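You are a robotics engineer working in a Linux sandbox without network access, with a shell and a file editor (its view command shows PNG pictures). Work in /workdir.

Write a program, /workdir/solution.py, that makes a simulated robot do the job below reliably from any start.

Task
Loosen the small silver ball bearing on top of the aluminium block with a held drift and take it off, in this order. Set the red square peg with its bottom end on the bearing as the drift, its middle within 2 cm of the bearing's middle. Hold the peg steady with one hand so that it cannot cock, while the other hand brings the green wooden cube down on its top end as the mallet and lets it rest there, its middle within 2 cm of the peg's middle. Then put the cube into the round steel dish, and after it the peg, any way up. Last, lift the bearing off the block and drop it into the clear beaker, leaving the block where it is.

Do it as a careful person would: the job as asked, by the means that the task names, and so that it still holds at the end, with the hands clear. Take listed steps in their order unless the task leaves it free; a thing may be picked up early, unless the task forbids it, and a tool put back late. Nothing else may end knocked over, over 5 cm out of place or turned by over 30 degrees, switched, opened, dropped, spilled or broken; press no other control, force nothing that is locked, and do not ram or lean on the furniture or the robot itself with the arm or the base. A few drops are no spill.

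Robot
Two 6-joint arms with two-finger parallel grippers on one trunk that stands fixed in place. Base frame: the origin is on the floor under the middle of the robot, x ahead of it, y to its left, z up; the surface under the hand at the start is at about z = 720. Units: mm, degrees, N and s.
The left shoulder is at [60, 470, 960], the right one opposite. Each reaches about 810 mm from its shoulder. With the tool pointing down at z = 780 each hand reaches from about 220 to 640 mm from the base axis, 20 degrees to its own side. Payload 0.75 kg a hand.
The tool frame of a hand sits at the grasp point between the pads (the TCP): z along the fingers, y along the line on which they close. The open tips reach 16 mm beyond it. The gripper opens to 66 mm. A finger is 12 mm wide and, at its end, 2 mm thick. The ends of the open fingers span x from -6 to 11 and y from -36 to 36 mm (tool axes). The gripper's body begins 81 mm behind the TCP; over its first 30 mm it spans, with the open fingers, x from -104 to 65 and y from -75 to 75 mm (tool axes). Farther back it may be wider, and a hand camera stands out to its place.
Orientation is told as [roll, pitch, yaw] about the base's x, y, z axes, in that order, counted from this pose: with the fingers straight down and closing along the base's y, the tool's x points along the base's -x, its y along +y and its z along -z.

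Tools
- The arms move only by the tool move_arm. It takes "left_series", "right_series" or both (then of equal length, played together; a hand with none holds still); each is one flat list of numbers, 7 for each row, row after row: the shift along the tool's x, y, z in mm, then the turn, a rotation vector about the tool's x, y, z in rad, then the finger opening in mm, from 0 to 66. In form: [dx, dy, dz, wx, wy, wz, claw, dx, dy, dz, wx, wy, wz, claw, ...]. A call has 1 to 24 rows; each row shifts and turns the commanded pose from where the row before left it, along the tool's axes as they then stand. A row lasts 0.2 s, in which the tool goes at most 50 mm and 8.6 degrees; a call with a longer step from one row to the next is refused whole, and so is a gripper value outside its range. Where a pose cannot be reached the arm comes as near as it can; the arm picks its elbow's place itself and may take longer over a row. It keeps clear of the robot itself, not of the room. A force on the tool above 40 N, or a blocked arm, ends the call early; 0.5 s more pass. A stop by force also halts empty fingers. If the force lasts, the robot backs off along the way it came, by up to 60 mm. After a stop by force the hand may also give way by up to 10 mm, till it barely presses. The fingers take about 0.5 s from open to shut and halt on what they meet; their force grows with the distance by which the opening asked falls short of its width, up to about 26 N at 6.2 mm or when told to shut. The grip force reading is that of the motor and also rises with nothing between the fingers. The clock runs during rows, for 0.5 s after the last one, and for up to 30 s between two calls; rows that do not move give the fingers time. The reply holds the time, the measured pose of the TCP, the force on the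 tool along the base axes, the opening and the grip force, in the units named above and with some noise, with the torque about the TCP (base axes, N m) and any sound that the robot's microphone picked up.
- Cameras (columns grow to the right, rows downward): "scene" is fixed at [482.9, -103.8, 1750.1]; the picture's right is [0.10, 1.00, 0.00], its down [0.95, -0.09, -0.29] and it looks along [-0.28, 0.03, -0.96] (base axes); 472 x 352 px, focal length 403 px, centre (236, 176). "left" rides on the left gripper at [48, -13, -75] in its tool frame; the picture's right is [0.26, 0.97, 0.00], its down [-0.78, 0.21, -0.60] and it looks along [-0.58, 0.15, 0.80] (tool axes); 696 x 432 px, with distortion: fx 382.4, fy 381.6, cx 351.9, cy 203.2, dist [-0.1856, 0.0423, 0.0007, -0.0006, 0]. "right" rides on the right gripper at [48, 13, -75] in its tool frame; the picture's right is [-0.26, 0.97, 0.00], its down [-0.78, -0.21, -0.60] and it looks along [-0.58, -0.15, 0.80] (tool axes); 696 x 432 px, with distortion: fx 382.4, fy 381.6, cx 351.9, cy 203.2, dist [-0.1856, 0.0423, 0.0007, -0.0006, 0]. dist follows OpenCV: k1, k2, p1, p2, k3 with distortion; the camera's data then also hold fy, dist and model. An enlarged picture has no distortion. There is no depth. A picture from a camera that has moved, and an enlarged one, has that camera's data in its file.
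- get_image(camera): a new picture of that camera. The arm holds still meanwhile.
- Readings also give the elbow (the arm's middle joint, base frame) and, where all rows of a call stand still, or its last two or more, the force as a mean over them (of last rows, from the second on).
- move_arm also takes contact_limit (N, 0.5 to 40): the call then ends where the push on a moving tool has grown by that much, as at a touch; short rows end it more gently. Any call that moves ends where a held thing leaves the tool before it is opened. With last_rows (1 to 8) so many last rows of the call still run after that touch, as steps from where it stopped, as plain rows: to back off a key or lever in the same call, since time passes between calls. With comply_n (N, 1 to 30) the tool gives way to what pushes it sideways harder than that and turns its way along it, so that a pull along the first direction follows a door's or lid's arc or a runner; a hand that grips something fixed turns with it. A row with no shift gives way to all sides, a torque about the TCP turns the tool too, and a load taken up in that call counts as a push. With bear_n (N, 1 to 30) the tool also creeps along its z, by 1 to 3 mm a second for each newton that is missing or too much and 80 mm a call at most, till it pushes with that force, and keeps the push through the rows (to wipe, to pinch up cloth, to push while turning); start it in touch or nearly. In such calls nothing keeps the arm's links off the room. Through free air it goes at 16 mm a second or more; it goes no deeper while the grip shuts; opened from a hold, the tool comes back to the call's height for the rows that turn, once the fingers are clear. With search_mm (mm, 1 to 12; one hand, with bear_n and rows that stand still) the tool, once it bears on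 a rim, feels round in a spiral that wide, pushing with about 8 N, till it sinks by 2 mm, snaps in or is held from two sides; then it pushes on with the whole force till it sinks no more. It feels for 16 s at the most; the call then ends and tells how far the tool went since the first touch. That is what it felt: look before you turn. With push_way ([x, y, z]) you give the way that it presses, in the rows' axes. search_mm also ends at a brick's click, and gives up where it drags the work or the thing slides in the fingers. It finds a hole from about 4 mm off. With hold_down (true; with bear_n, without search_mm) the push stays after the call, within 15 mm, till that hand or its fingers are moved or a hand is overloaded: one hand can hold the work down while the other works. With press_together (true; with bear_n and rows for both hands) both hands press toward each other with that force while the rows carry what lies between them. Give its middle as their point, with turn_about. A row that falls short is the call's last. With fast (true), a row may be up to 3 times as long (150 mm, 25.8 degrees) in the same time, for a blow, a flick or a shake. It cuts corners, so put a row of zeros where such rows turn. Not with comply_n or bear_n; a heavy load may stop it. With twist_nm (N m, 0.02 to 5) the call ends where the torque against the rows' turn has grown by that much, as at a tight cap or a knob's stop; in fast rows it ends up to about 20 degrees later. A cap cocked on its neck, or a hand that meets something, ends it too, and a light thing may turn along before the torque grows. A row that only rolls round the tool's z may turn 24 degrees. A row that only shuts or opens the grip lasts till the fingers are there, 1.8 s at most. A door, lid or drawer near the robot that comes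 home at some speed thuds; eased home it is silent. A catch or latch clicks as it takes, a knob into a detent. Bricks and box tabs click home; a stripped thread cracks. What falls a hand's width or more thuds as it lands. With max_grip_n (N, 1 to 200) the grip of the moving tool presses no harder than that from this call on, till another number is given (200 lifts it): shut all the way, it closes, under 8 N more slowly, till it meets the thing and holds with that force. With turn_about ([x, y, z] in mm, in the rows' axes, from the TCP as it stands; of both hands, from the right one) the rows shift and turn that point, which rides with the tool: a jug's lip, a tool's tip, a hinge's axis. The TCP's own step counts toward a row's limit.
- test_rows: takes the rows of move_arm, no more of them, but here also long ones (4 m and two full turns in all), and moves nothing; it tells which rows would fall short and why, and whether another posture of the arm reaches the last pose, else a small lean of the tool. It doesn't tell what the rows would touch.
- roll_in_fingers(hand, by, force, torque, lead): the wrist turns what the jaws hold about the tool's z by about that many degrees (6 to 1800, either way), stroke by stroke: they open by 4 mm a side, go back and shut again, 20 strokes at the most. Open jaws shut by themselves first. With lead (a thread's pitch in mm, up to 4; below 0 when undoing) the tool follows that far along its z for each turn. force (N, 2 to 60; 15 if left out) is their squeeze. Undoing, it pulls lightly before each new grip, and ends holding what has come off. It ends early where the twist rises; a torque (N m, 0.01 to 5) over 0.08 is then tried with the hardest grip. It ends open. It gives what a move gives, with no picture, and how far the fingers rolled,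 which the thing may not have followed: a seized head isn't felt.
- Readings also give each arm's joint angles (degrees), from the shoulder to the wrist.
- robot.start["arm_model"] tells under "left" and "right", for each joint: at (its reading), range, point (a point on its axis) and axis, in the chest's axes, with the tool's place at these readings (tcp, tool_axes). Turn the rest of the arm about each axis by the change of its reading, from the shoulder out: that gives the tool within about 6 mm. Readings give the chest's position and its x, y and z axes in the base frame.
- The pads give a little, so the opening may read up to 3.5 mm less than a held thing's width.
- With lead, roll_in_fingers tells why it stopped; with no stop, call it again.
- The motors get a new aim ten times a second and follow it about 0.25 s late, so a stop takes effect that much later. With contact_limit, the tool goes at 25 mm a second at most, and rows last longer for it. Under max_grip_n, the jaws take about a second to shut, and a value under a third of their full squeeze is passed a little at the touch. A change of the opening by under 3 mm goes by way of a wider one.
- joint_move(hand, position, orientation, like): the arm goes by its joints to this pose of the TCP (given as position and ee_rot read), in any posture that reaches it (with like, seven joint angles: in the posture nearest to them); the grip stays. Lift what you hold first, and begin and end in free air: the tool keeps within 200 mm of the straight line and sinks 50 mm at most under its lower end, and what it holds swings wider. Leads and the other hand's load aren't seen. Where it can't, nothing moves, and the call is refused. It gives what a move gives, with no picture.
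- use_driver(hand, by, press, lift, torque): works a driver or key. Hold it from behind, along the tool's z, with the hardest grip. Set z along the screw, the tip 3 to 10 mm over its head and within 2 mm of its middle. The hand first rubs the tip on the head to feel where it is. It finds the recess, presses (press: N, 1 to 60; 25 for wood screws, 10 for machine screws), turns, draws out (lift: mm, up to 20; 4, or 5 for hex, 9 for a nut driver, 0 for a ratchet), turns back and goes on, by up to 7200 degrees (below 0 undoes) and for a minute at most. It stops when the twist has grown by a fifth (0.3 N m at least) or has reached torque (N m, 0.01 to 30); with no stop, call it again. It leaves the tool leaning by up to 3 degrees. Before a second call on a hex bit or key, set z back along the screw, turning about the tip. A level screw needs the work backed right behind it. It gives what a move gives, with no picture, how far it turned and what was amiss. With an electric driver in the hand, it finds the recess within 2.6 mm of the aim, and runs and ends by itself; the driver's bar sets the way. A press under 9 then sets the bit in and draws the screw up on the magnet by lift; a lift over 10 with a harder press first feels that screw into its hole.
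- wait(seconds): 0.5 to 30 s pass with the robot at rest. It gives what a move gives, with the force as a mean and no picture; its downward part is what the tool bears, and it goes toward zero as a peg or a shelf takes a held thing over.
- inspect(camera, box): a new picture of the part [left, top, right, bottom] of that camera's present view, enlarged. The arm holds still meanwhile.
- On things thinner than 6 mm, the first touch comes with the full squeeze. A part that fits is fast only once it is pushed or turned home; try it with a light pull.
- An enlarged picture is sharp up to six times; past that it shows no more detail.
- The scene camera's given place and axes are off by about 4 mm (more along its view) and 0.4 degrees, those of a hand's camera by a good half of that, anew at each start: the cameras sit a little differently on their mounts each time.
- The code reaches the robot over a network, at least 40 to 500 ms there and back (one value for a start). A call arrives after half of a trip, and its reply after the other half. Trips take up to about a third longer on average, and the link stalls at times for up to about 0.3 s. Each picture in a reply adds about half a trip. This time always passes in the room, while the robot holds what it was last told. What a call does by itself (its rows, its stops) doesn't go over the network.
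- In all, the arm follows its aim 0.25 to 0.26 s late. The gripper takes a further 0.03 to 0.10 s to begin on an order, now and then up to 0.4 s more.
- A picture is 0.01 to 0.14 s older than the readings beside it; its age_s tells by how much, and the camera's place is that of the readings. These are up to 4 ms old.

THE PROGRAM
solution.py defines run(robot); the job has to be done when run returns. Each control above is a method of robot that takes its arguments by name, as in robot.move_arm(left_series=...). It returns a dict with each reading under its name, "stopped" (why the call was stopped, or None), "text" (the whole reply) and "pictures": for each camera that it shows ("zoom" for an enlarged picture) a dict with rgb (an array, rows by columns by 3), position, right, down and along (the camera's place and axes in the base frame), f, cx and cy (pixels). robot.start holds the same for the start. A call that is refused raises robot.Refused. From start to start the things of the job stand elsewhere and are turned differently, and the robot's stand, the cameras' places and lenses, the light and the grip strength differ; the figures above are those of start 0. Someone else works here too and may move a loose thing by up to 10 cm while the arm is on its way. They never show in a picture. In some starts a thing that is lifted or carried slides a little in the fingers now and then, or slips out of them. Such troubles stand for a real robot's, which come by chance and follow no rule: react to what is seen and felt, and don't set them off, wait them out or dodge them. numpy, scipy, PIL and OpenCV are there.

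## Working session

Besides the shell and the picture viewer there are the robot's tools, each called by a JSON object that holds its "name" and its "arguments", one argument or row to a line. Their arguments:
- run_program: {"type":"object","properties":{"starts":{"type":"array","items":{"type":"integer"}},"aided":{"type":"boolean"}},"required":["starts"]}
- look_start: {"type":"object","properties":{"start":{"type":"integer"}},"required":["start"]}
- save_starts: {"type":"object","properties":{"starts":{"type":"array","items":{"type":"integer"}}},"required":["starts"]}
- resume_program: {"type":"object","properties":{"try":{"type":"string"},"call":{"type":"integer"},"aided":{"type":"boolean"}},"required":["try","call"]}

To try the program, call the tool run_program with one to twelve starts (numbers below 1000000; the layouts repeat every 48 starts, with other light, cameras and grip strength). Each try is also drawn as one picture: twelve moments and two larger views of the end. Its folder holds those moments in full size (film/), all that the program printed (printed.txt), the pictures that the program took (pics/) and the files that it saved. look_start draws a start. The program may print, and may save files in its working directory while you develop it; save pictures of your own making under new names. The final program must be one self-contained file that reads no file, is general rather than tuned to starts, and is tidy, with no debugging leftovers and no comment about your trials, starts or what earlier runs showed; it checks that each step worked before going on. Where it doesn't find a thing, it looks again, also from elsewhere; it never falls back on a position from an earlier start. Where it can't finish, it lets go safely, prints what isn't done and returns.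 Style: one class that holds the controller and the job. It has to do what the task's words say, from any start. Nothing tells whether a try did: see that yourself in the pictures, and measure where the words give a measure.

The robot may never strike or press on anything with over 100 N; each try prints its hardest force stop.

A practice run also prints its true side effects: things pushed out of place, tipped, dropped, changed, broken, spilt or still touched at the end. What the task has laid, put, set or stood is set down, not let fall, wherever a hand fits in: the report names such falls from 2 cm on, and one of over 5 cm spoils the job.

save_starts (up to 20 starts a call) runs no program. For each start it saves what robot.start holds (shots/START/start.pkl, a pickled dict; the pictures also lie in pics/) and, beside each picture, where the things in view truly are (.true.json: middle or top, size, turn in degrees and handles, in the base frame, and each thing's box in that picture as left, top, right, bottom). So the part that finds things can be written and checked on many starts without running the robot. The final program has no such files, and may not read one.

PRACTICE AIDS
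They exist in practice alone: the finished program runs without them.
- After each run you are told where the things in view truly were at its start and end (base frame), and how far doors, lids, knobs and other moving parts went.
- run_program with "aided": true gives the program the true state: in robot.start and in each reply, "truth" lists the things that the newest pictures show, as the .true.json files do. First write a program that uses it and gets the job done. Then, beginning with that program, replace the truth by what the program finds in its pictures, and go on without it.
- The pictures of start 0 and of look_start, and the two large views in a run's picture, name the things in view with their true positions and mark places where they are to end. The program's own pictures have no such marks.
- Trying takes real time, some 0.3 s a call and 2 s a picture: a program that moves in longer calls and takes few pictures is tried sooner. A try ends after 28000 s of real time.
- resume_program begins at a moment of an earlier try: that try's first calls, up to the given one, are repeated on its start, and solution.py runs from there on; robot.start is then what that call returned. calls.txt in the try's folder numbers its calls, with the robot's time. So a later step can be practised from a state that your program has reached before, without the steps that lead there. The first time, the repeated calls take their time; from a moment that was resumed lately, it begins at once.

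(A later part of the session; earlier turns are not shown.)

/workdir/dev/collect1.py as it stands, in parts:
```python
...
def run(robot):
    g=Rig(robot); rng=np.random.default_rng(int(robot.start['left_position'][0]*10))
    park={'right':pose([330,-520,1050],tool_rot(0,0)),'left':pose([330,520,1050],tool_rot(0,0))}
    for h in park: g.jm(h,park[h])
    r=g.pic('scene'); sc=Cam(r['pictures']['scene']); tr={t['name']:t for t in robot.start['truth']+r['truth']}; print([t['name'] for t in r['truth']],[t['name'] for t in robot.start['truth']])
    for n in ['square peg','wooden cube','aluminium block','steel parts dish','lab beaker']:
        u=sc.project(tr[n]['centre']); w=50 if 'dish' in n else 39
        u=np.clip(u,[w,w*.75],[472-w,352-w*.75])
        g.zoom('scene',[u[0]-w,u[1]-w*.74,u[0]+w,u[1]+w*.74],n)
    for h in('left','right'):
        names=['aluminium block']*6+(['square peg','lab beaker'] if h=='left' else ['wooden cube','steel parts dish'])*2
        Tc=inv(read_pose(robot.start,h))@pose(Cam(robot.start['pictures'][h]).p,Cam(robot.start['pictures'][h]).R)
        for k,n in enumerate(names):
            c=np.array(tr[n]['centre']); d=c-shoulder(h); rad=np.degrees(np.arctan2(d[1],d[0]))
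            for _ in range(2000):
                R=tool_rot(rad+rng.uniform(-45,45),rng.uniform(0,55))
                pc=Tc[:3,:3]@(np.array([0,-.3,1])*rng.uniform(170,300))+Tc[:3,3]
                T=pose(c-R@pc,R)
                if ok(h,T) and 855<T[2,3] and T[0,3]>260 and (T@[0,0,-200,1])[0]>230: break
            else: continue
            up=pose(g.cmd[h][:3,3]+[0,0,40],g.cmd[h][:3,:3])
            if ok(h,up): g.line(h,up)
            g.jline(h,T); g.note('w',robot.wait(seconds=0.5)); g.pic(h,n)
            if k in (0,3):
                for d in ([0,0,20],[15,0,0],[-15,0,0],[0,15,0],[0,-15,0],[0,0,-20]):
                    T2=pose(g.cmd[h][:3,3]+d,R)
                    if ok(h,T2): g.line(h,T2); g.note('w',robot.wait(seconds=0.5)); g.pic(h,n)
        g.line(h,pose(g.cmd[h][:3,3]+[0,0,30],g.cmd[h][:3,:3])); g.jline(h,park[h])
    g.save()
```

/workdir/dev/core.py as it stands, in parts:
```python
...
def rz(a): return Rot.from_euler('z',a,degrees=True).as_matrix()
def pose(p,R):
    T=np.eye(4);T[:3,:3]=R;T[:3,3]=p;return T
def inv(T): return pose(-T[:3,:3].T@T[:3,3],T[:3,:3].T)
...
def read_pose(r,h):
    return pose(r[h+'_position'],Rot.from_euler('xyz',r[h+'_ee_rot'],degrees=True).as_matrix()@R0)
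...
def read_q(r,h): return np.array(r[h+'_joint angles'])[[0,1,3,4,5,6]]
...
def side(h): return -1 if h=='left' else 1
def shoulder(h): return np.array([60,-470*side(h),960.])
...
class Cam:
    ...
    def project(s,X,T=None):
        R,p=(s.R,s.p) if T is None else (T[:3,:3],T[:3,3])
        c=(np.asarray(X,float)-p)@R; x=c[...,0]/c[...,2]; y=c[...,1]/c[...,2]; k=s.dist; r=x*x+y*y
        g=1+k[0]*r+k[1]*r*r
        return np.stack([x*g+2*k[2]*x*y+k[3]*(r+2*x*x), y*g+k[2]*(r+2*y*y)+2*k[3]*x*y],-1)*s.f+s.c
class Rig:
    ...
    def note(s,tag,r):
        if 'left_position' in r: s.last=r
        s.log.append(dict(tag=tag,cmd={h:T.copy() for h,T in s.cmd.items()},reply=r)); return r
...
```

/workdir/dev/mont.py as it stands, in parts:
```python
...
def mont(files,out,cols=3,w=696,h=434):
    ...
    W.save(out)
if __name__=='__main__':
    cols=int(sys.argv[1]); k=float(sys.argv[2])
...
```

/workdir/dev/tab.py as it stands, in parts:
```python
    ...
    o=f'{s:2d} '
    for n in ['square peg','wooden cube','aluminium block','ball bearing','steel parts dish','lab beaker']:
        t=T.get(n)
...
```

View /workdir/dev/m.png

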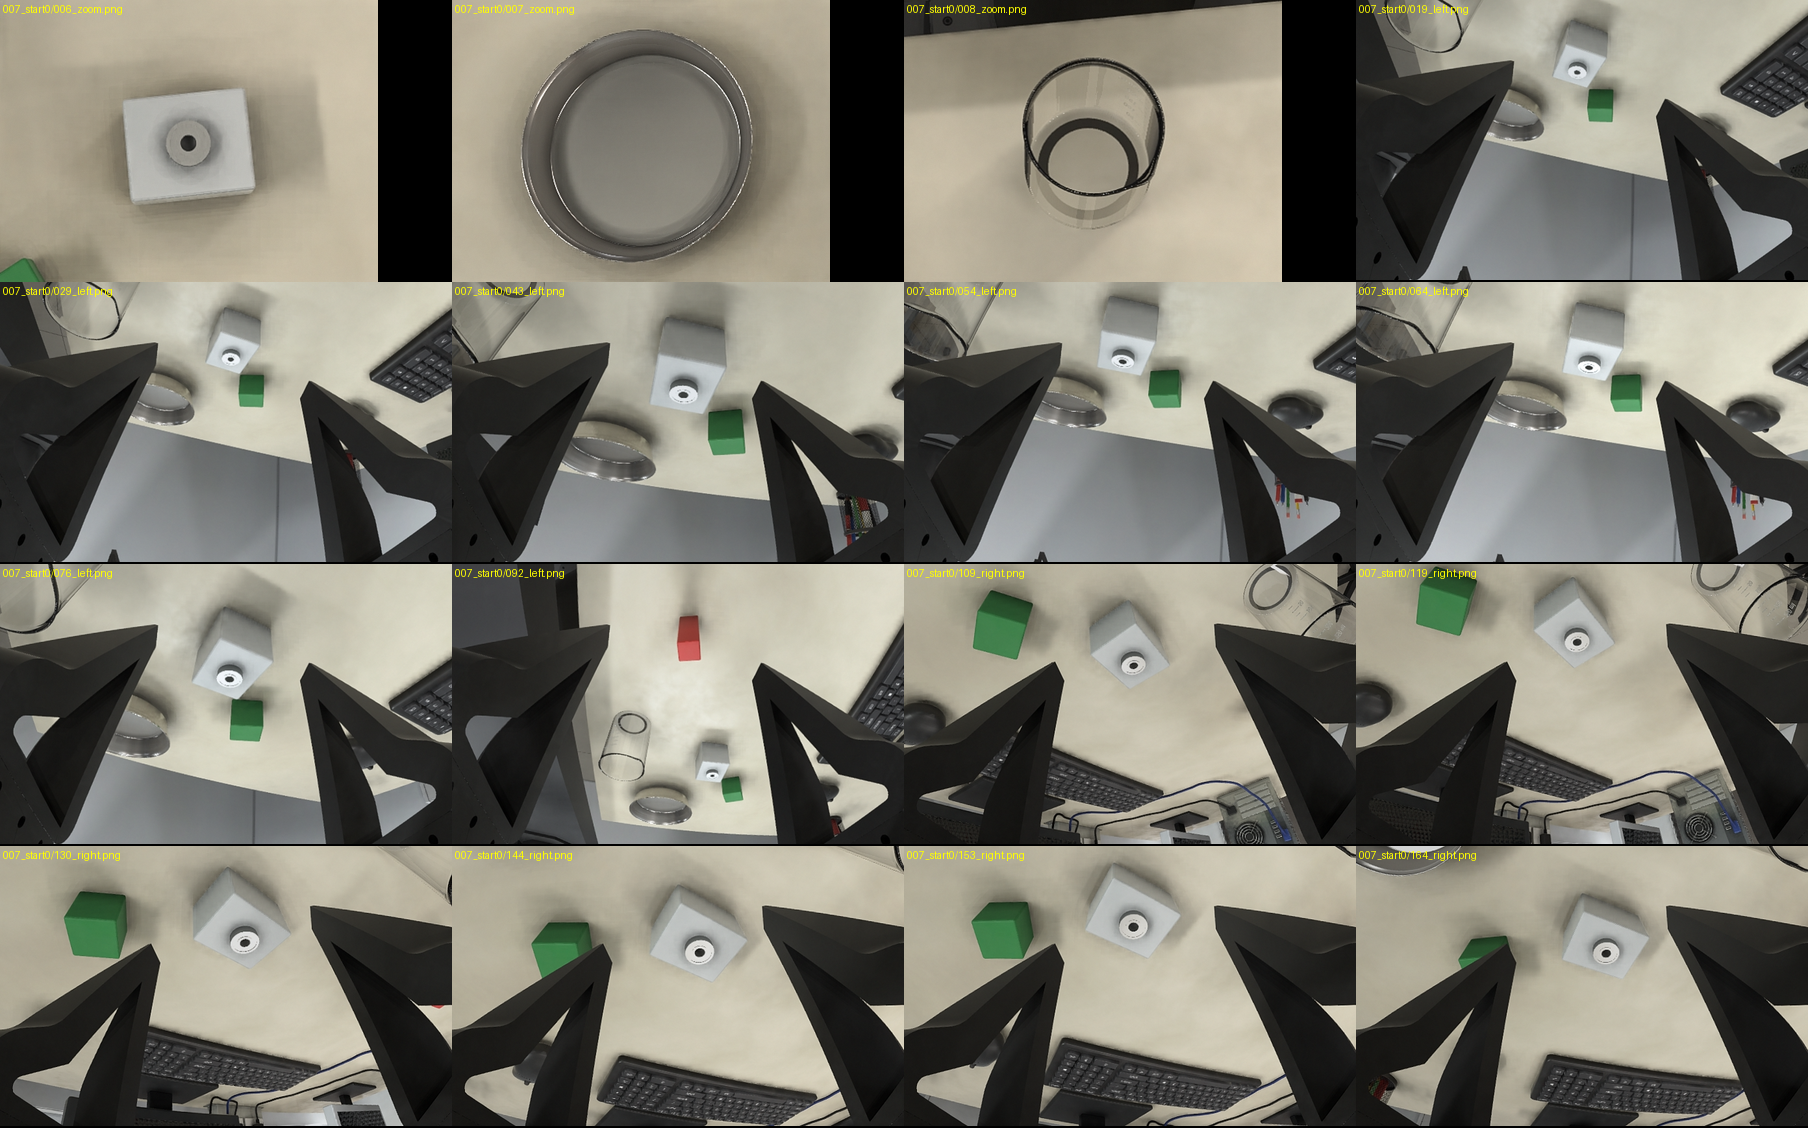

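```bash
cd /workdir; cat > dev/fit0.py <<'E'
import sys; sys.path.insert(0,'/workdir/dev')
from core import *
import itertools, json
SIZE={'peg':(24,24,75),'cube':(40,40,40),'block':(62,50,46)}
ROUND={'peg':1.2,'cube':1.6,'block':1.5}
def unit(v): return v/np.linalg.norm(v,axis=-1,keepdims=True)
def delta(v): return pose(v[:3],Rot.from_rotvec(np.radians(v[3:])).as_matrix())
def apply(T,P): return P@T[:3,:3].T+T[:3,3]
def box_edges(name,eye):
    r=ROUND[name]; h=np.array(SIZE[name])/2-r; P,D,N,K=[],[],[],[]; I=np.eye(3)
    for a in range(3):
        b,c=(a+1)%3,(a+2)%3
        for sb,sc in itertools.product((-1,1),repeat=2):
            m=sb*h[b]*I[b]+sc*h[c]*I[c]; v=eye-m; v=unit(v-v[a]*I[a])
            fb,fc=sb*v[b],sc*v[c]
            if fb<=0 and fc<=0: continue
            if fb>0 and fc>0:
                if min(fb,fc)<0.2: continue
                n=(sb*I[b]+sc*I[c])*.707; k='any'
            else:
                n=np.cross(I[a],v); n*=np.sign(n@(sb*I[b]+sc*I[c])); k=name
            for t in np.linspace(-1,1,max(6,int(h[a]/2.5)))*(h[a]-1.5):
                P.append(m+t*I[a]+r*n);D.append(I[a]);N.append(n);K.append(k)
    return np.array(P),np.array(D),np.array(N),np.array(K)
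def ring(r,z,n,kind):
    a=np.arange(n)*2*np.pi/n; N=np.c_[np.cos(a),np.sin(a),0*a]
    return N*r+[0,0,z],np.c_[-N[:,1],N[:,0],0*a],N,np.array([kind]*n)
def edges(name,eye):
    if name in SIZE: return box_edges(name,eye)
    if name=='bearing': return [np.concatenate(x) for x in zip(ring(4,3.5,16,'hole'),ring(10.8,3.5,28,'any'))]
    if name=='dish': return ring(72.5,20,60,'any')
    if name=='beaker': return ring(34.5,46.5,48,'line')
def finger_mask(cam,Tc,w,grow=6):
    m=np.zeros(cam.rgb.shape[:2],np.uint8)
    for s in(-1,1):
        pts=[(x,s*(w/2+y),z) for z,xs,ys in ((17,(-4,10),(-.5,2.5)),(-42,(-24,24),(5,25)),(-52,(-24,32),(6,27))) for x in xs for y in ys]
        pts=np.array(pts); pts=np.concatenate([pts[:4]*(1-t)+pts[4:8]*t for t in np.linspace(0,1,8)]+[pts[8:]])
        c=apply(inv(Tc),pts); c=c[c[:,2]>5]; xy=c[:,:2]/c[:,2:]; rr=np.linalg.norm(xy,axis=1,keepdims=True); xy*=np.minimum(1,1.6/rr)
        u=cam.project(np.c_[xy,np.ones(len(xy))],np.eye(4))
        cv2.fillConvexPoly(m,cv2.convexHull(u.astype(np.int32)),1)
    return cv2.dilate(m,np.ones((2*grow+1,)*2,np.uint8))>0
class View:
    def __init__(s,cam,mask=None):
        s.cam=cam; f=cv2.GaussianBlur(cam.rgb.astype(np.float32),(0,0),.8); R,G,B=f.transpose(2,0,1)
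        L=np.log(f.mean(2)+25)
        s.F=np.dstack([L,2.5*(B-R)/(f.mean(2)+25),(R-(G+B)/2)/90,(G-(R+B)/2)/60]).astype(np.float32)
        s.mask=np.zeros(L.shape,bool) if mask is None else mask.copy()
        s.mask[:3]=s.mask[-3:]=True; s.mask[:,:3]=s.mask[:,-3:]=True
    def hidden(s,u):
        h,w=s.mask.shape; return s.mask[np.clip(u[...,1],0,h-1).astype(int),np.clip(u[...,0],0,w-1).astype(int)]
    def response(s,u,n,K):
        t=n[...,::-1]*[1,-1]
        def at(o):
            v=0
            for k in(-1.5,0,1.5):
                p=(u+o*n+k*t).astype(np.float32); v=v+cv2.remap(s.F,p[...,0],p[...,1],cv2.INTER_LINEAR,borderMode=cv2.BORDER_REPLICATE)
            return v/3
        d=at(-1)-at(1); K=K[:,None]; mag=np.hypot(d[...,0],d[...,1])
        r=np.where(K=='peg',d[...,2],np.where(K=='cube',d[...,3],np.where(K=='hole',-d[...,0]/2,mag*2)))
        if (K=='line').any(): r=np.where(K=='line',np.minimum(at(-3.5)[...,0],at(3.5)[...,0])-at(0)[...,0],r)
        return np.where(s.hidden(u),0,np.maximum(r,0))
def model(view,Tcam,things):
    out=[]
    for i,(name,T) in enumerate(things):
        P,D,N,K=edges(name,apply(inv(T),Tcam[:3,3])); W=apply(T,P)
        c=apply(inv(Tcam),W); good=(c[:,2]>30)&(np.hypot(c[:,0],c[:,1])<1.4*c[:,2])
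        for n2,T2 in things:
            if n2!=name and (n2 in SIZE or n2=='bearing'):
                h=np.array(SIZE.get(n2,(21,21,7)))/2+(1.5 if {name,n2}!={'bearing','block'} else -.2); o=apply(inv(T2),W); e=apply(inv(T2),Tcam[:3,3]); d=e-o
                a,b=(-h-o)/d,(h-o)/d; lo=np.minimum(a,b).max(1); hi=np.maximum(a,b).min(1); good&=~((hi>lo)&(hi>0)&(lo<1))
        u=view.cam.project(W,Tcam); t=unit(view.cam.project(apply(T,P+.2*D),Tcam)-u+1e-9); n=t[:,::-1]*[1,-1]
        n*=np.sign(np.sum(n*(view.cam.project(apply(T,P+.2*N),Tcam)-u),1))[:,None]
        out.append((W[good],u[good],n[good],K[good],np.full(good.sum(),i)))
    return [np.concatenate(x) for x in zip(*out)]
def shift_search(view,u,n,K,R,step):
    g=np.arange(-R,R+1,step); S=np.stack(np.meshgrid(g,g),-1).reshape(-1,2)
    r=view.response(u[:,None]+S,n[:,None],K); sc=(r/(r+.2)).mean(0); k=sc.argmax()
    return S[k],sc[k]
def fit_camera(view,Ttool,Tc,things,main,sig=(8,8,8,4,4,4),x0=None,debug=False):
    x=np.zeros(6) if x0 is None else x0.copy(); sig=np.array(sig,float)
    cam=lambda x: pose(Ttool[:3,3]+x[:3],Rot.from_rotvec(np.radians(x[3:])).as_matrix()@Ttool[:3,:3])@Tc
    def solve(x,W,q,n,w0,scale):
        for _ in range(4):
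            f=lambda x: np.sum((view.cam.project(W,cam(x))-q)*n,1)
            r=f(x); J=np.array([(f(x+e*.01)-r)/.01 for e in np.eye(6)]).T
            w=w0/(1+(r/scale)**2)**2/max(scale,1.)**2
            H=J.T@(J*w[:,None])+np.diag(1/sig**2); x=x-np.linalg.solve(H,J.T@(w*r)+x/sig**2)
        return x,H,f(x)
    W,u,n,K,I=model(view,cam(x),things); m=np.isin(I,main)
    if m.sum()<10: return None
    d,sc=shift_search(view,u[m],n[m],K[m],50,2)
    x,_,_=solve(x,W[m],u[m]+d,n[m],np.full(m.sum(),.5),6)
    for R in (12,9,7,5,4,3,3):
        W,u,n,K,I=model(view,cam(x),things); o=np.arange(-R,R+.1,.5)
        r=view.response(u[:,None]+o[:,None]*n[:,None],n[:,None],K); k=np.clip((r*np.exp(-.5*(o/R)**2)).argmax(1),1,len(o)-2); i=np.arange(len(k))
        a,b,c=r[i,k-1],r[i,k],r[i,k+1]; off=o[k]+.5*np.clip(.5*(a-c)/np.minimum(a-2*b+c,-1e-6),-1,1)
        q=u+off[:,None]*n; w0=(b/(b+.15))**2*(~view.hidden(u))*(b>.04)
        x,H,res=solve(x,W,q,n,w0,R/3)
    vis=~view.hidden(u); inl=(np.abs(res)<1.2)&(w0>0)
    info={things[j][0]:(int((vis&(I==j)).sum()),round(float(inl[vis&(I==j)].mean()),2),round(float(np.median(res[inl&(I==j)])),2) if (inl&(I==j)).any() else 0) for j in range(len(things)) if (vis&(I==j)).sum()>5}
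    im=None
    if debug:
        im=view.cam.rgb.copy(); im[view.mask]=im[view.mask]//2+[0,0,60]
        for p,g in zip(view.cam.project(W,cam(x))[vis],inl[vis]): cv2.circle(im,(int(p[0]*16),int(p[1]*16)),14,(0,255,255) if g else (255,0,255),-1,cv2.LINE_AA,4)
    return x,np.linalg.inv(H),info,im
NAMES={'square peg':'peg','wooden cube':'cube','aluminium block':'block','ball bearing':'bearing','steel parts dish':'dish','lab beaker':'beaker'}
def truth(s):
    T={}
    for c in('scene','left','right'):
        for t in json.load(open(f'/workdir/shots/{s%48}/pics/000_{c}.true.json'))['things']:
            if t['name'] in NAMES:
                z={'peg':757.5,'cube':740,'block':743,'bearing':769.5,'dish':741,'beaker':767.5}[NAMES[t['name']]]
                T[NAMES[t['name']]]=pose([*t['centre'][:2],z],rz(t['yaw']))
    return T
if __name__=='__main__':
    from mont import mont
    import glob
    np.set_printoptions(precision=1,suppress=True,linewidth=200)
    data=[]
    for run in sys.argv[1:]:
        s=int(run.split('start')[1]); tr=truth(s); things=list(tr.items()); ims=[]
        for e in pickle.load(open(f'/workdir/runs/{run}/log.pkl','rb')):
            r=e['reply']
            if 'left_position' in r: last=r
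            for h in('left','right'):
                if h in r.get('pictures',{}):
                    c=Cam(r['pictures'][h]); T=read_pose(last,h); Tc=inv(T)@pose(c.p,c.R)
                    v=View(c,finger_mask(c,Tc,66)); n=NAMES[e['tag']]
                    main=[i for i,t in enumerate(things) if t[0]==n or (n=='block' and t[0]=='bearing')]
                    o=fit_camera(v,T,Tc,things,main,debug=True)
                    if o is None: continue
                    ims.append(o[3]); data.append(dict(run=run,h=h,T=T,Tc=Tc,q=read_q(last,h),cmd=e['cmd'][h],x=o[0],C=o[1],info=o[2],n=n,F=last[h+'_mean force'],M=last[h+'_torque']))
        mont(ims[::4][:12],f'/workdir/dev/fit_{s}.png',3)
    pickle.dump(data,open('/workdir/dev/fit0.pkl','wb'))
    for d in data[:44]: print(d['h'][0],d['n'][:3],d['q'].round(),d['x'],np.sqrt(np.diag(d['C'])),{k:v[1] for k,v in d['info'].items()})
E
time python3 dev/fit0.py 007_start0 008_start1 008_start2 008_start7 008_start16 008_start33
```

```text
l blo [ 48.  25.  89.  18.  46. -41.] [-1.5  4.2  1.7 -0.1 -1.6 -3.1] [0.8 0.5 0.6 0.1 0.2 0.1] {'bearing': 0.84, 'cube': 0.89, 'dish': 0.57, 'beaker': 0.64, 'block': 0.92}
l blo [ 48.  25.  87.  18.  49. -40.] [-2.   2.4  3.   0.5 -2.1 -3.3] [0.8 0.4 0.5 0.1 0.2 0.1] {'bearing': 0.91, 'cube': 0.96, 'dish': 0.68, 'beaker': 0.68, 'block': 0.86}
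l blo [ 47.  26.  84.  18.  51. -41.] [-2.3  2.   2.9  0.6 -2.2 -3.4] [0.8 0.5 0.5 0.1 0.2 0.1] {'bearing': 0.91, 'cube': 0.76, 'dish': 0.71, 'beaker': 0.51, 'block': 0.89}
l blo [ 48.  26.  86.  18.  50. -40.] [-1.7  3.7  1.6 -0.1 -1.7 -3.1] [0.8 0.5 0.6 0.2 0.2 0.1] {'bearing': 0.95, 'cube': 0.91, 'dish': 0.47, 'beaker': 0.5, 'block': 0.92}
l blo [ 47.  24.  89.  18.  49. -41.] [-2.6  2.2  3.4  0.6 -2.2 -3.3] [0.8 0.4 0.5 0.1 0.2 0.1] {'bearing': 0.91, 'cube': 1.0, 'dish': 0.68, 'beaker': 0.64, 'block': 0.87}
l blo [ 48.  24.  87.  18.  49. -40.] [-0.9  3.7  1.2 -0.2 -1.5 -3. ] [0.8 0.6 0.7 0.1 0.2 0.1] {'bearing': 0.91, 'cube': 0.98, 'dish': 0.58, 'beaker': 0.37, 'block': 0.94}
l blo [ 48.  25.  88.  18.  46. -41.] [-1.6  3.6  1.9  0.1 -1.8 -3.2] [0.8 0.5 0.6 0.2 0.2 0.1] {'bearing': 0.82, 'cube': 0.94, 'dish': 0.44, 'beaker': 0.57, 'block': 0.87}
l blo [ 51.  50.  46.  10.  74. -43.] [ 0.7  3.6  5.5  0.1 -0.7 -3.4] [0.5 0.4 0.6 0.1 0.2 0.1] {'bearing': 0.7, 'cube': 0.84, 'dish': 0.67, 'beaker': 0.18, 'block': 1.0}
l blo [ 51.  50.  56.  14.  60. -44.] [-2.   2.8  3.9  0.5 -1.8 -3.2] [0.4 0.4 0.6 0.1 0.2 0.1] {'bearing': 0.82, 'cube': 0.96, 'dish': 0.69, 'block': 0.94}
l blo [ 45.  39.  82.  32.  43. -64.] [-1.8  3.8  3.   0.4 -2.3 -3.3] [0.5 0.7 0.7 0.1 0.2 0.1] {'bearing': 0.91, 'cube': 0.7, 'dish': 0.85, 'block': 0.92}
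l blo [ 45.  37.  81.  31.  45. -62.] [-2.6  5.3  4.4  0.5 -2.3 -3.2] [0.6 0.8 0.8 0.1 0.2 0.1] {'bearing': 0.82, 'cube': 0.88, 'dish': 0.78, 'block': 0.94}
l blo [ 44.  37.  77.  31.  47. -62.] [-1.9  3.7  3.9  0.6 -2.3 -3.2] [0.6 0.6 0.6 0.1 0.2 0.1] {'bearing': 0.64, 'cube': 0.89, 'dish': 0.79, 'beaker': 0.33, 'block': 0.98}
l blo [ 45.  37.  80.  31.  45. -62.] [-2.2  3.6  3.3  0.4 -2.4 -3.2] [0.6 0.7 0.7 0.1 0.2 0.1] {'bearing': 0.66, 'cube': 0.77, 'dish': 0.78, 'block': 0.98}
l blo [ 44.  35.  84.  32.  45. -64.] [-2.   3.8  3.5  0.5 -2.2 -3.2] [0.6 0.7 0.7 0.1 0.1 0.1] {'bearing': 0.8, 'cube': 0.77, 'dish': 0.8, 'block': 0.94}
l blo [ 45.  35.  81.  31.  45. -62.] [-2.7  4.8  4.6  0.7 -2.4 -3.1] [0.6 0.6 0.6 0.1 0.1 0.1] {'bearing': 0.68, 'cube': 0.9, 'dish': 0.82, 'beaker': 0.4, 'block': 0.91}
l blo [ 45.  36.  82.  33.  43. -64.] [-2.5  5.   4.   0.6 -2.4 -3.2] [0.6 0.8 0.7 0.1 0.2 0.1] {'bearing': 0.8, 'cube': 0.82, 'dish': 0.82, 'block': 0.97}
l blo [59. 56. 35. -1. 80.  4.] [-2.2  0.7  5.5  0.4 -0.8 -3. ] [0.7 0.6 0.8 0.3 0.3 0.1] {'bearing': 0.86, 'cube': 0.95, 'block': 0.96}
l blo [ 55.  44.  64.   7.  58. -22.] [-2.3  1.9  3.3  0.4 -1.8 -3.6] [0.5 0.4 0.4 0.1 0.2 0.1] {'bearing': 0.98, 'cube': 0.79, 'dish': 0.74, 'beaker': 0.57, 'block': 0.88}
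l peg [  -4.   12.  136.   59.   59. -141.] [-3.7  7.3  1.5  0.2 -2.2 -2.6] [0.5 1.5 0.7 0.1 0.2 0.1] {'peg': 0.92, 'bearing': 0.55, 'cube': 1.0, 'dish': 0.77, 'beaker': 0.19, 'block': 0.94}
l bea [ 51.  14. 112.  40.  39. -76.] [-1.1  2.1  0.  -0.1 -2.3 -2.9] [0.7 0.7 0.6 0.1 0.1 0.2] {'bearing': 1.0, 'dish': 0.71, 'beaker': 0.56, 'block': 0.95}
l peg [ 42.   3. 108.   4.  69. -51.] [-1.9  2.3  5.   0.3 -1.  -3.3] [0.5 0.4 1.  0.1 0.1 0.1] {'peg': 0.98, 'bearing': 0.75, 'cube': 1.0, 'dish': 0.62, 'beaker': 0.65, 'block': 0.94}
l bea [ 62.  26.  90.  12.  52. -42.] [-0.5  1.7  0.5 -0.2 -1.7 -3.2] [0.4 0.4 0.5 0.1 0.1 0.1] {'dish': 0.57, 'beaker': 0.65, 'block': 0.9}
r blo [ 38.  17. 106.  13.  44. -41.] [ 4.4 -7.6  0.   0.   4.3 -0.9] [0.7 1.  0.4 0.3 0.2 0.2] {'bearing': 1.0, 'cube': 1.0, 'beaker': 0.67, 'block': 0.95}
r blo [ 38.  17. 105.  12.  47. -40.] [ 4.  -6.4  0.5 -0.2  4.4 -1.1] [0.7 0.8 0.4 0.2 0.2 0.2] {'bearing': 0.95, 'cube': 1.0, 'beaker': 0.75, 'block': 0.98}
r blo [ 37.  17. 102.  12.  48. -41.] [ 2.7 -4.7 -0.2 -0.5  3.9 -1.4] [0.7 0.9 0.3 0.3 0.2 0.2] {'bearing': 0.89, 'cube': 1.0, 'beaker': 1.0, 'block': 0.82}
r blo [ 38.  17. 104.  12.  48. -40.] [ 3.8 -6.8  0.1 -0.1  4.3 -1. ] [0.7 1.  0.4 0.3 0.2 0.2] {'bearing': 1.0, 'cube': 1.0, 'beaker': 0.56, 'block': 0.95}
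r blo [ 40.  17. 103.  12.  48. -38.] [ 3.6 -5.9 -0.6 -0.5  4.1 -1.3] [0.6 0.8 0.3 0.3 0.2 0.2] {'bearing': 1.0, 'cube': 0.86, 'beaker': 0.79, 'block': 0.92}
r blo [ 39.  17. 104.  12.  47. -40.] [ 4.  -6.8  0.1 -0.2  4.4 -1. ] [0.7 0.9 0.4 0.3 0.3 0.2] {'bearing': 0.95, 'cube': 0.92, 'beaker': 0.56, 'block': 0.95}
r blo [ 39.  17. 106.  13.  44. -41.] [ 4.2 -7.1 -0.  -0.1  4.4 -1. ] [0.7 0.9 0.4 0.3 0.2 0.2] {'bearing': 1.0, 'cube': 0.94, 'beaker': 0.43, 'block': 0.98}
r blo [ 44.  21. 105.   6.  40. -16.] [  4.7 -10.1  -1.8  -0.9   4.2  -1.6] [0.5 0.7 0.4 0.3 0.3 0.2] {'bearing': 0.86, 'cube': 0.9, 'block': 0.95}
r blo [51. 26. 75. -0. 80. 42.] [  0.7 -13.5   0.7  -0.3   3.8  -0.8] [0.9 0.7 0.7 0.2 0.2 0.1] {'bearing': 1.0, 'cube': 0.91, 'dish': 0.83, 'block': 0.97}
r blo [46. 26. 93.  0. 52. -1.] [  4.2 -11.3  -0.9  -1.    4.3  -1.6] [0.5 0.6 0.5 0.3 0.3 0.2] {'bearing': 0.91, 'cube': 0.85, 'block': 0.99}
r blo [46. 26. 93.  0. 55. -1.] [  3.4 -10.   -1.5  -1.1   4.1  -1.7] [0.6 0.6 0.4 0.3 0.3 0.1] {'bearing': 0.93, 'cube': 0.85, 'block': 0.92}
r blo [45. 26. 90.  0. 56. -2.] [  4.5 -10.6  -0.5  -0.8   4.6  -1.3] [0.7 0.8 0.5 0.3 0.3 0.2] {'bearing': 0.98, 'cube': 0.88, 'block': 0.93}
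r blo [46. 26. 92.  0. 56. -1.] [  4.  -11.   -0.5  -0.9   4.5  -1.5] [0.6 0.7 0.5 0.3 0.3 0.2] {'bearing': 0.98, 'cube': 0.87, 'block': 0.93}
r blo [47. 26. 90.  0. 56.  0.] [  4.2 -11.6  -0.6  -0.8   4.3  -1.3] [0.6 0.6 0.6 0.3 0.3 0.1] {'bearing': 1.0, 'cube': 0.84, 'block': 0.92}
r blo [46. 26. 92.  0. 56. -1.] [ 3.5 -9.9 -1.7 -1.2  4.1 -1.8] [0.6 0.5 0.4 0.3 0.3 0.1] {'bearing': 0.95, 'cube': 0.86, 'block': 0.88}
r blo [46. 26. 94.  0. 52. -1.] [  3.8 -11.2  -0.8  -1.    4.3  -1.6] [0.6 0.6 0.5 0.3 0.3 0.2] {'bearing': 0.91, 'cube': 0.81, 'block': 0.98}
r blo [48. 23. 94. -1. 57.  8.] [  3.2 -10.   -1.1  -1.2   4.3  -2.4] [0.7 0.7 0.5 0.3 0.4 0.1] {'bearing': 0.89, 'cube': 0.0, 'dish': 0.85, 'beaker': 0.71, 'block': 0.87}
r blo [ 45.  34.  80.   1.  66. -36.] [ 3.2 -9.9  0.  -0.5  4.1 -1.3] [0.5 0.6 0.3 0.3 0.2 0.1] {'peg': 1.0, 'bearing': 0.89, 'cube': 0.78, 'block': 1.0}
r cub [33. 34. 81.  0. 67. -6.] [ 1.3 -7.5  1.7 -0.5  4.3 -1.4] [1.1 0.7 0.7 0.4 0.5 0.2] {'bearing': 0.86, 'cube': 1.0, 'block': 1.0}
r dis [ 32.   6. 125.   0.  51.   6.] [-0.8 -8.5 -5.8  0.8  2.6 -1.9] [0.9 0.9 0.5 0.5 0.4 0.1] {'cube': 0.8, 'dish': 0.92}
r cub [35. 20. 99. -2. 52. 12.] [ 2.5 -9.  -0.8 -0.6  4.4 -1.6] [1.3 0.9 0.7 0.4 0.5 0.2] {'bearing': 0.89, 'cube': 1.0, 'block': 1.0}
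r dis [ 30.   0. 128.   1.  51. -22.] [ 0.1 -7.3 -7.1  1.7  3.  -1.8] [0.5 0.4 0.5 0.1 0.2 0.1] {'bearing': 0.98, 'cube': 0.78, 'dish': 1.0, 'block': 0.94}
real	1m38.852s
user	1m40.134s
sys	0m2.458s
```

View /workdir/dev/fit_16.png

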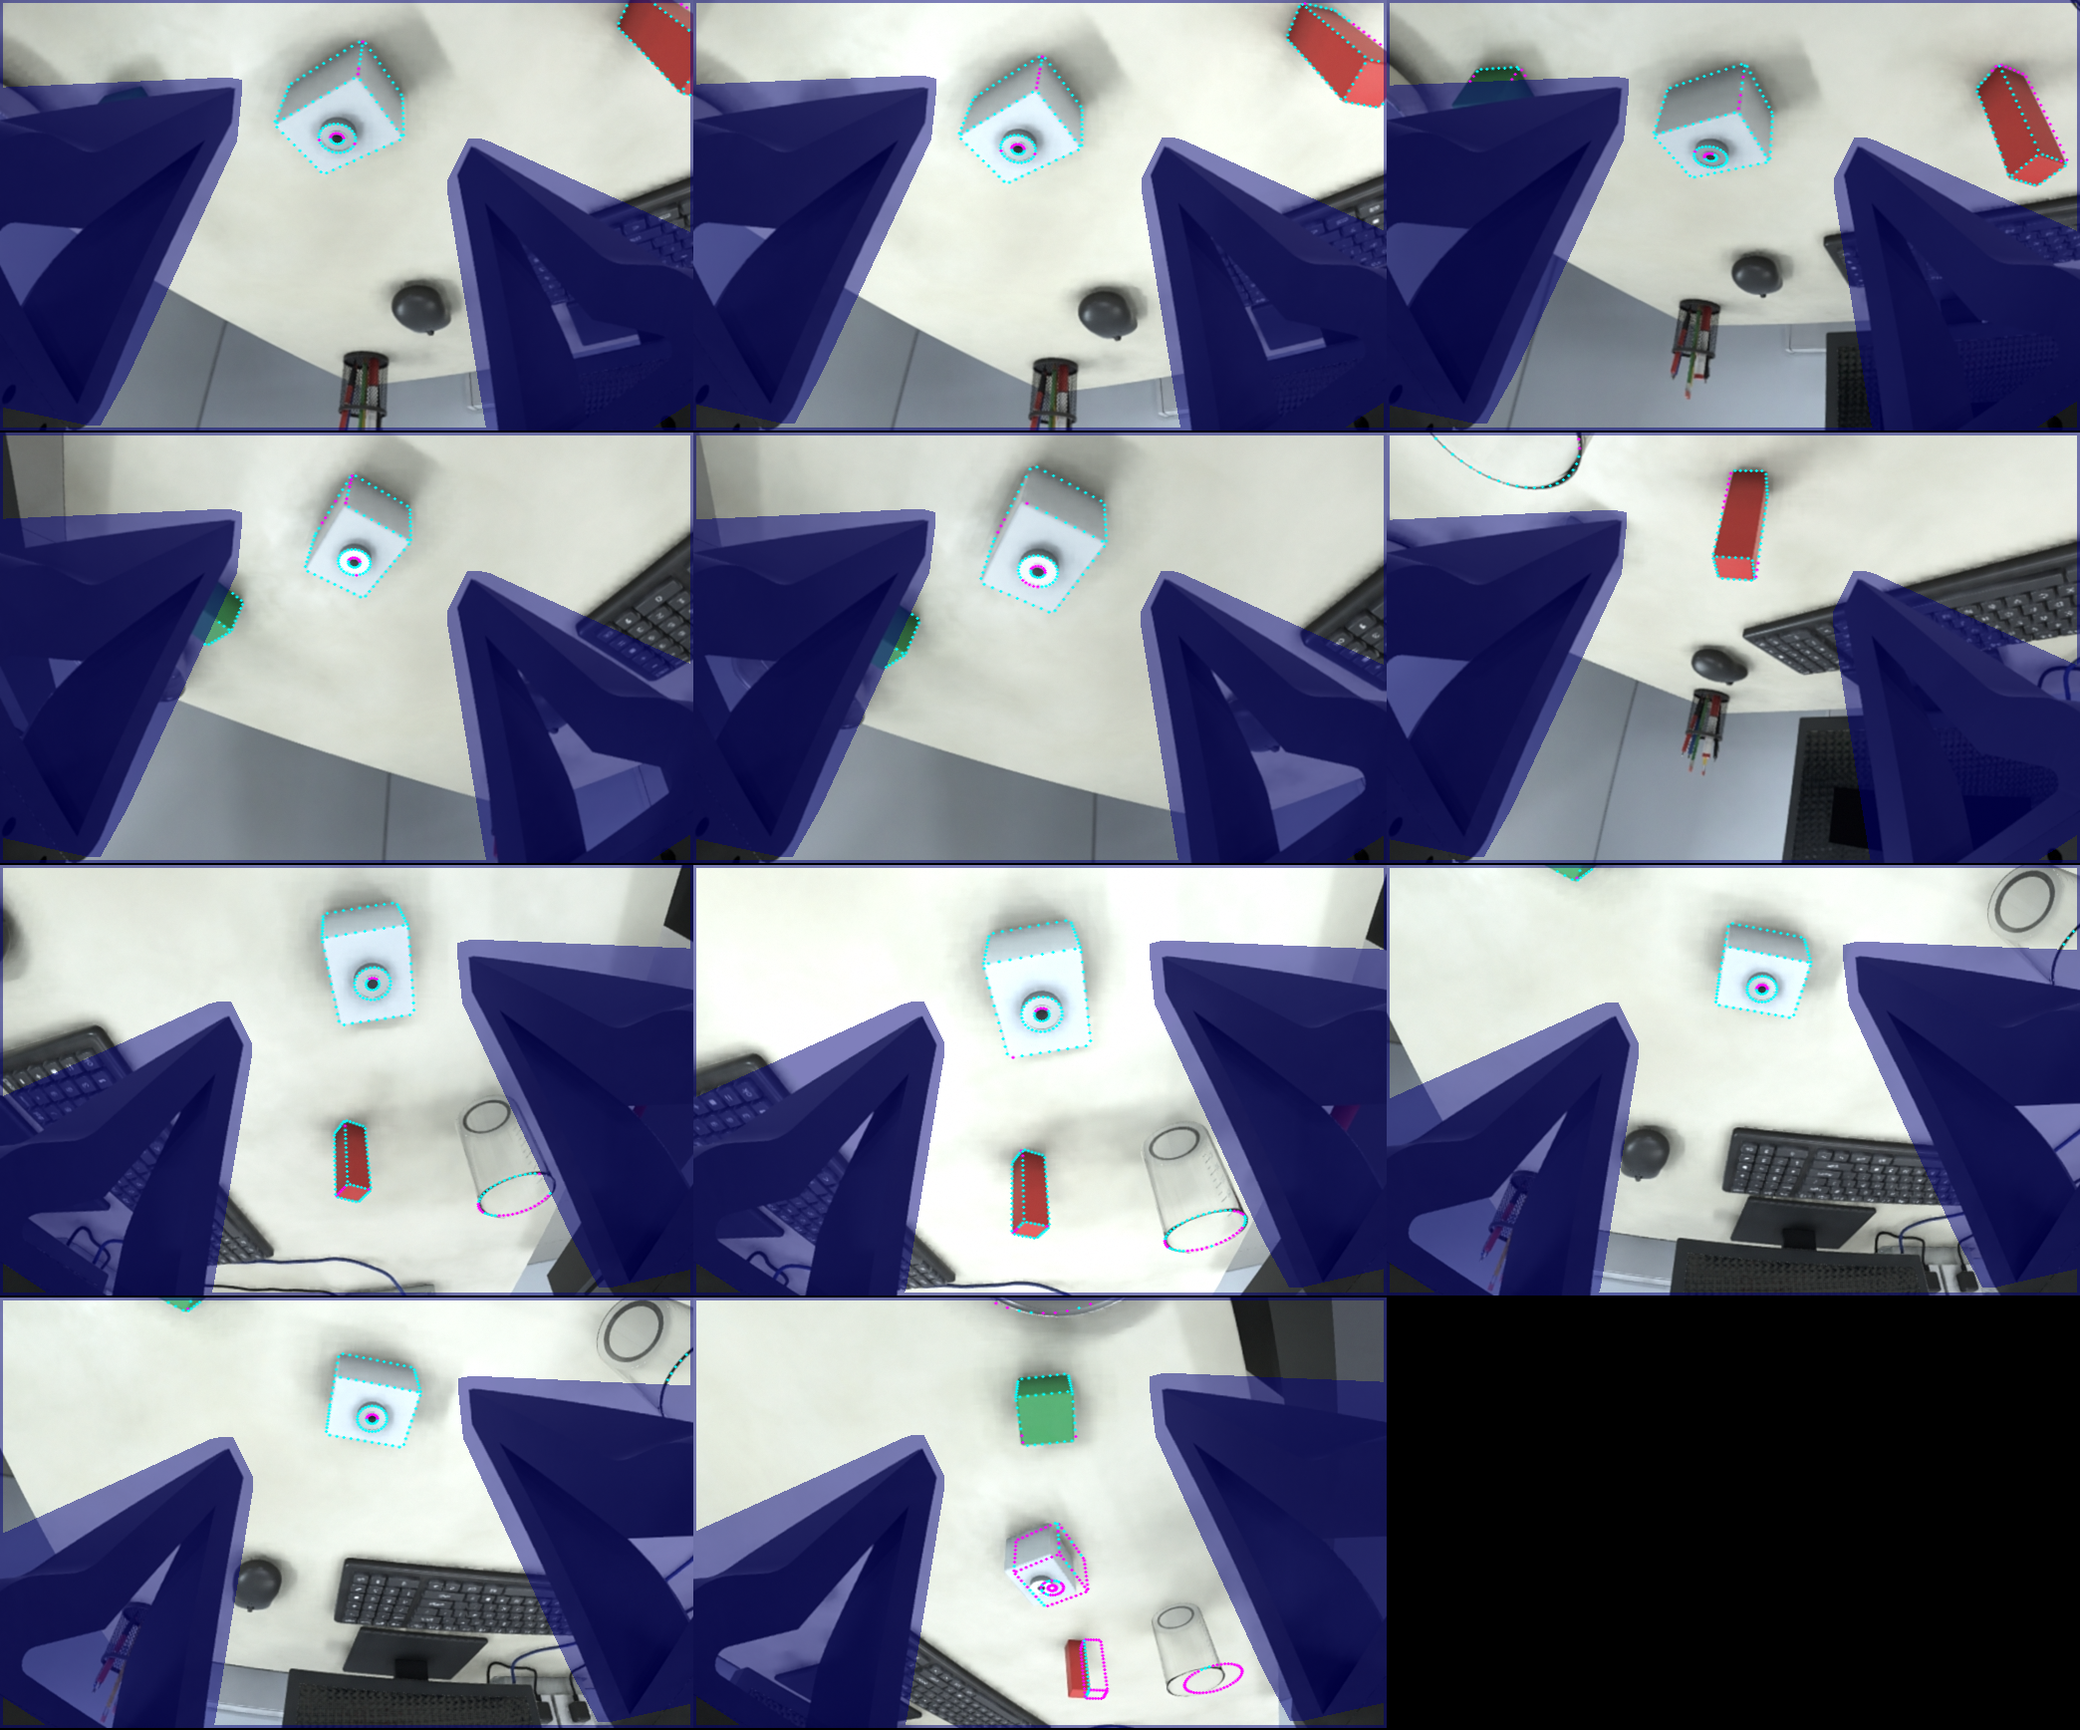

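```bash
cd /workdir; cat > dev/errm.py <<'E'
import sys; sys.path.insert(0,'/workdir/dev')
from fit0 import *
np.set_printoptions(precision=2,suppress=True,linewidth=200)
D=pickle.load(open('dev/fit0.pkl','rb'))
def frames(h,q):
    s=side(h); A=rz(s*q[0]); S=shoulder(h); e=S+A@ry(q[1]+BEND)@[0,0,L1]
    F=A@ry(q[1]+q[2]); w=e+F@[0,0,L2]; G=F@rz(s*q[3]); R=G@ry(q[4])@rz(s*q[5])
    ax=np.array([[0,0,s],A[:,1],A[:,1],s*F[:,2],G[:,1],s*R[:,2]]); pt=np.array([S,S,e,w,w,w]); p=w+R@[0,0,L3]
    return ax,pt,p,R
def design(d,kind):
    ax,pt,p,R=frames(d['h'],d['q'])
    J=np.vstack([np.cross(ax,p-pt).T*np.pi/180,ax.T])
    cols=[J];sg=[2]*6
    c=R@d['Tc'][:3,3]
    M=np.zeros((6,6)); M[:3,:3]=R
    for k in range(3): M[:3,3+k]=np.cross(R[:,k],-c)*np.pi/180; M[3:,3+k]=R[:,k]
    cols.append(M); sg+=[1.5]*3+[.3]*3
    if 'g' in kind:
        S,e,w=pt[1],pt[2],pt[3]; ms=[((S+e)/2,.8,2),((e+w)/2,.7,4),(w+R[:,2]*90,.8,6)]
        tau=np.array([sum(np.cross(c-pt[j],[0,0,-9.81*m])@ax[j]/1000 for c,m,k in ms if j<k) for j in range(6)])
        cols.append((J*tau)[:,1:5]); sg+=[.5,.5,2,2]
    if 't' in kind:
        M=np.zeros((6,6)); M[:3,:3]=R; M[3:,3:]=R; cols.append(M); sg+=[3]*3+[3]*3
    if 'w' in kind:
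        cols.append(np.eye(6)); sg+=[3]*3+[3]*3
    if 'b' in kind:
        sgn=np.tanh((ik(d['h'],d['cmd'])-ik(d['h'],d['T']))/.15); cols.append(J*sgn); sg+=[.2]*6
    if 's' in kind:
        cols.append(J*np.radians(d['q']-[40,30,90,0,50,0])); sg+=[1]*6
    return np.hstack(cols),np.array(sg)
for kind in ['','g','t','w','gt','gw','gb','gs','gtb']:
    R=[];print('---',kind)
    for run in sorted({d['run'] for d in D}):
        for h in('left','right'):
            S=[d for d in D if d['run']==run and d['h']==h and all(v[1]>.7 for k,v in d['info'].items() if k in SIZE) and sum(k in SIZE for k in d['info'])>=1]
            H=0;b=0
            for d in S:
                A,sg=design(d,kind); W=np.linalg.inv(d['C']+np.diag([.3]*3+[.1]*3)**2); H=H+A.T@W@A; b=b+A.T@W@d['x']
            th=np.linalg.solve(H+np.diag(1/sg**2),b)
            r=np.array([d['x']-design(d,kind)[0]@th for d in S]); R.append(r)
            if kind in('g','gb'): print(run[4:],h[0],len(S),th[:6],th[6:12],th[12:],r.std(0))
    print(np.vstack(R).std(0))
print(np.array([np.mean([d['x'] for d in D if d['run']==run and d['h']==h],0) for run in sorted({d['run'] for d in D}) for h in('left','right')]))
E
python3 dev/errm.py
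```

```text
--- 
[1.01 0.96 1.42 0.31 0.35 0.26]
--- g
start0 l 21 [ 0.14 -0.09  0.23 -0.54 -0.08 -3.07] [ 1.69 -1.67 -3.   -0.05  0.01  0.11] [-0.01 -0.05  0.57  0.02] [0.66 1.15 1.39 0.31 0.27 0.16]
start0 r 21 [-1.82  0.44 -1.31  2.74  3.23 -1.49] [-2.14 -3.35  3.1  -0.19  0.62  0.05] [-0.06  0.16 -1.4   2.33] [0.68 1.38 1.85 0.45 0.46 0.15]
start1 l 5 [-0.32 -2.37  0.85  1.39 -1.32 -0.13] [ 1.78 -2.02 -0.8  -0.51 -0.03  0.06] [ 0.17  0.03 -1.05 -0.57] [0.8  0.76 1.38 0.28 0.35 0.1 ]
start1 r 12 [ 0.03 -1.68  1.2  -0.35 -0.25  2.09] [-1.22 -0.7  -3.03  0.03  0.12  0.06] [ 0.15 -0.19  0.59  0.95] [0.84 0.98 1.34 0.21 0.33 0.19]
start16 l 18 [-0.57 -0.98  0.    1.29  1.1  -1.45] [ 0.72  3.24  1.71  0.63  0.11 -0.08] [ 0.02 -0.   -0.56  1.29] [1.07 0.69 1.31 0.36 0.33 0.44]
start16 r 20 [-0.22  0.52 -1.02 -0.58  1.67 -2.5 ] [-1.04 -2.09 -0.19 -0.48  0.12 -0.  ] [-0.06  0.15 -0.01  1.02] [1.04 0.84 1.01 0.19 0.3  0.19]
start2 l 17 [-0.1  -1.07  1.39  0.65  0.13 -4.37] [-0.95 -0.54 -1.76 -0.42  0.53  0.13] [ 0.06 -0.29  0.6  -0.75] [0.34 0.33 0.9  0.19 0.07 0.09]
start2 r 20 [ 1.06 -2.33  3.15 -0.62 -3.69 -1.28] [-3.43  0.54  2.86 -0.04 -0.05 -0.08] [ 0.17 -0.41 -0.5  -0.05] [0.74 1.04 0.93 0.22 0.21 0.16]
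start33 l 11 [-0.42 -0.11 -0.05  0.63  0.13 -0.69] [-1.07  4.31 -0.61 -0.06  0.35 -0.12] [-0.    0.02 -0.95 -0.5 ] [1.47 0.65 0.57 0.13 0.23 0.53]
start33 r 20 [-0.29  0.06  0.39  0.03  0.88 -4.6 ] [-2.32 -1.19 -4.52 -0.35  0.04 -0.08] [ 0.05 -0.27 -0.49  0.12] [0.69 1.12 0.78 0.19 0.33 0.17]
start7 l 17 [-1.42 -0.41 -0.02  4.2  -0.25 -3.47] [-1.37  4.11  0.17  0.18  0.37 -0.05] [-0.    0.27 -0.03 -0.64] [0.94 0.6  0.33 0.19 0.24 0.21]
start7 r 1 [ 0.84 -0.35  0.39  1.61 -2.26  2.19] [ 0.3   0.16  0.16 -0.01 -0.07  0.05] [-0.14  0.08  0.03 -0.26] [0. 0. 0. 0. 0. 0.]
[0.93 1.   1.21 0.3  0.33 0.26]
--- t
[0.98 0.94 1.38 0.31 0.34 0.26]
--- w
[0.86 0.87 1.15 0.31 0.3  0.26]
--- gt
[0.9  0.98 1.18 0.29 0.32 0.25]
--- gw
[0.84 0.8  0.98 0.27 0.27 0.25]
--- gb
start0 l 21 [ 0.16  0.04  0.13 -0.57 -0.11 -3.06] [ 1.74 -1.52 -3.14 -0.03  0.01  0.11] [-0.02 -0.01  0.28  0.01 -0.03  0.06  0.02 -0.09  0.04  0.  ] [0.59 1.15 1.37 0.29 0.26 0.15]
start0 r 21 [-1.82  0.23 -1.26  2.78  3.36 -1.48] [-1.91 -3.3   4.   -0.19  0.58  0.05] [-0.04  0.12  0.62  3.    0.01 -0.08  0.06  0.1   0.09 -0.11] [0.64 1.28 1.78 0.46 0.44 0.16]
start1 l 5 [-0.32 -2.52  0.83  1.43 -1.21 -0.13] [ 1.77 -1.91 -0.63 -0.56 -0.05  0.05] [ 0.19  0.01 -1.11 -0.9  -0.01 -0.01 -0.06  0.02 -0.03 -0.07] [0.82 0.76 1.33 0.27 0.35 0.08]
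start1 r 12 [ 0.02 -1.58  1.22 -0.38 -0.13  2.11] [-1.38 -0.56 -2.78  0.03  0.06  0.05] [ 0.16 -0.22  1.28  0.87 -0.01  0.14 -0.03 -0.02 -0.05 -0.04] [0.9  0.94 1.32 0.21 0.31 0.2 ]
start16 l 18 [-0.59 -1.    0.15  1.35  1.09 -1.51] [ 0.55  3.22  1.85  0.6   0.08 -0.07] [ 0.02 -0.05 -0.5   1.56 -0.   -0.01 -0.01 -0.04 -0.04 -0.05] [1.06 0.71 1.28 0.35 0.31 0.45]
start16 r 20 [-0.23  0.45 -0.97 -0.57  1.67 -2.52] [-1.06 -2.05 -0.12 -0.48  0.13 -0.  ] [-0.06  0.14  0.18  1.14  0.01 -0.05 -0.01  0.03 -0.01  0.03] [1.02 0.83 1.01 0.19 0.3  0.19]
start2 l 17 [-0.11 -1.03  1.39  0.67  0.12 -4.39] [-1.09 -0.61 -1.87 -0.41  0.52  0.13] [ 0.05 -0.28  0.54 -0.72 -0.    0.01  0.   -0.06  0.01 -0.01] [0.35 0.33 0.91 0.19 0.07 0.09]
start2 r 20 [ 1.08 -2.39  3.34 -0.62 -3.68 -1.27] [-3.41  0.46  2.95 -0.05 -0.03 -0.07] [ 0.17 -0.47 -0.87 -0.12  0.03 -0.02  0.01 -0.01  0.03  0.06] [0.73 0.99 0.93 0.22 0.22 0.17]
start33 l 11 [-0.42 -0.08 -0.1   0.63  0.16 -0.69] [-0.88  4.33 -0.57 -0.06  0.33 -0.12] [-0.    0.02 -1.2  -0.46 -0.02 -0.    0.   -0.06 -0.   -0.05] [1.45 0.66 0.57 0.13 0.23 0.52]
start33 r 20 [-0.29 -0.16  0.39  0.03  0.89 -4.6 ] [-2.32 -1.2  -4.51 -0.35  0.05 -0.08] [ 0.06 -0.28 -0.39  0.16 -0.02 -0.18 -0.03  0.02 -0.02 -0.07] [0.69 1.1  0.76 0.19 0.33 0.17]
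start7 l 17 [-1.37 -0.52 -0.03  4.17 -0.23 -3.41] [-1.27  4.36  0.63  0.2   0.34 -0.07] [ 0.01  0.27 -0.53 -0.37  0.04  0.05 -0.02 -0.05 -0.04 -0.05] [0.88 0.6  0.35 0.17 0.24 0.2 ]
start7 r 1 [ 0.83 -0.34  0.39  1.59 -2.26  2.18] [ 0.3   0.16  0.16 -0.01 -0.07  0.05] [-0.14  0.08  0.03 -0.26  0.01  0.   -0.   -0.02 -0.01  0.02] [0. 0. 0. 0. 0. 0.]
[0.9  0.97 1.18 0.3  0.32 0.26]
--- gs
[0.89 0.96 1.01 0.3  0.31 0.22]
--- gtb
[0.88 0.95 1.15 0.29 0.31 0.25]
[[-1.89  3.38  3.07  0.31 -1.9  -3.18]
 [ 3.14 -8.93 -0.95 -0.45  4.14 -1.43]
 [-0.83 -1.06  7.17 -1.9  -0.22  0.52]
 [ 0.12 -0.85  4.   -0.01  0.07 -1.91]
 [ 1.4   4.07  5.54 -0.2   1.74 -0.36]
 [ 2.43 -4.35  2.15 -1.38  0.7   2.25]
 [-1.67  0.61  4.92  0.52 -1.02 -3.57]
 [-0.91 11.17 -1.12  1.75 -2.27  2.66]
 [ 5.2   2.49  1.35 -0.23  0.09  0.02]
 [ 2.   -2.38  3.13 -0.94 -0.34  4.07]
 [ 3.95  2.7   0.44 -1.61  2.15 -0.18]
 [-2.81  8.48  7.78  3.08 -0.55 -0.12]]
```

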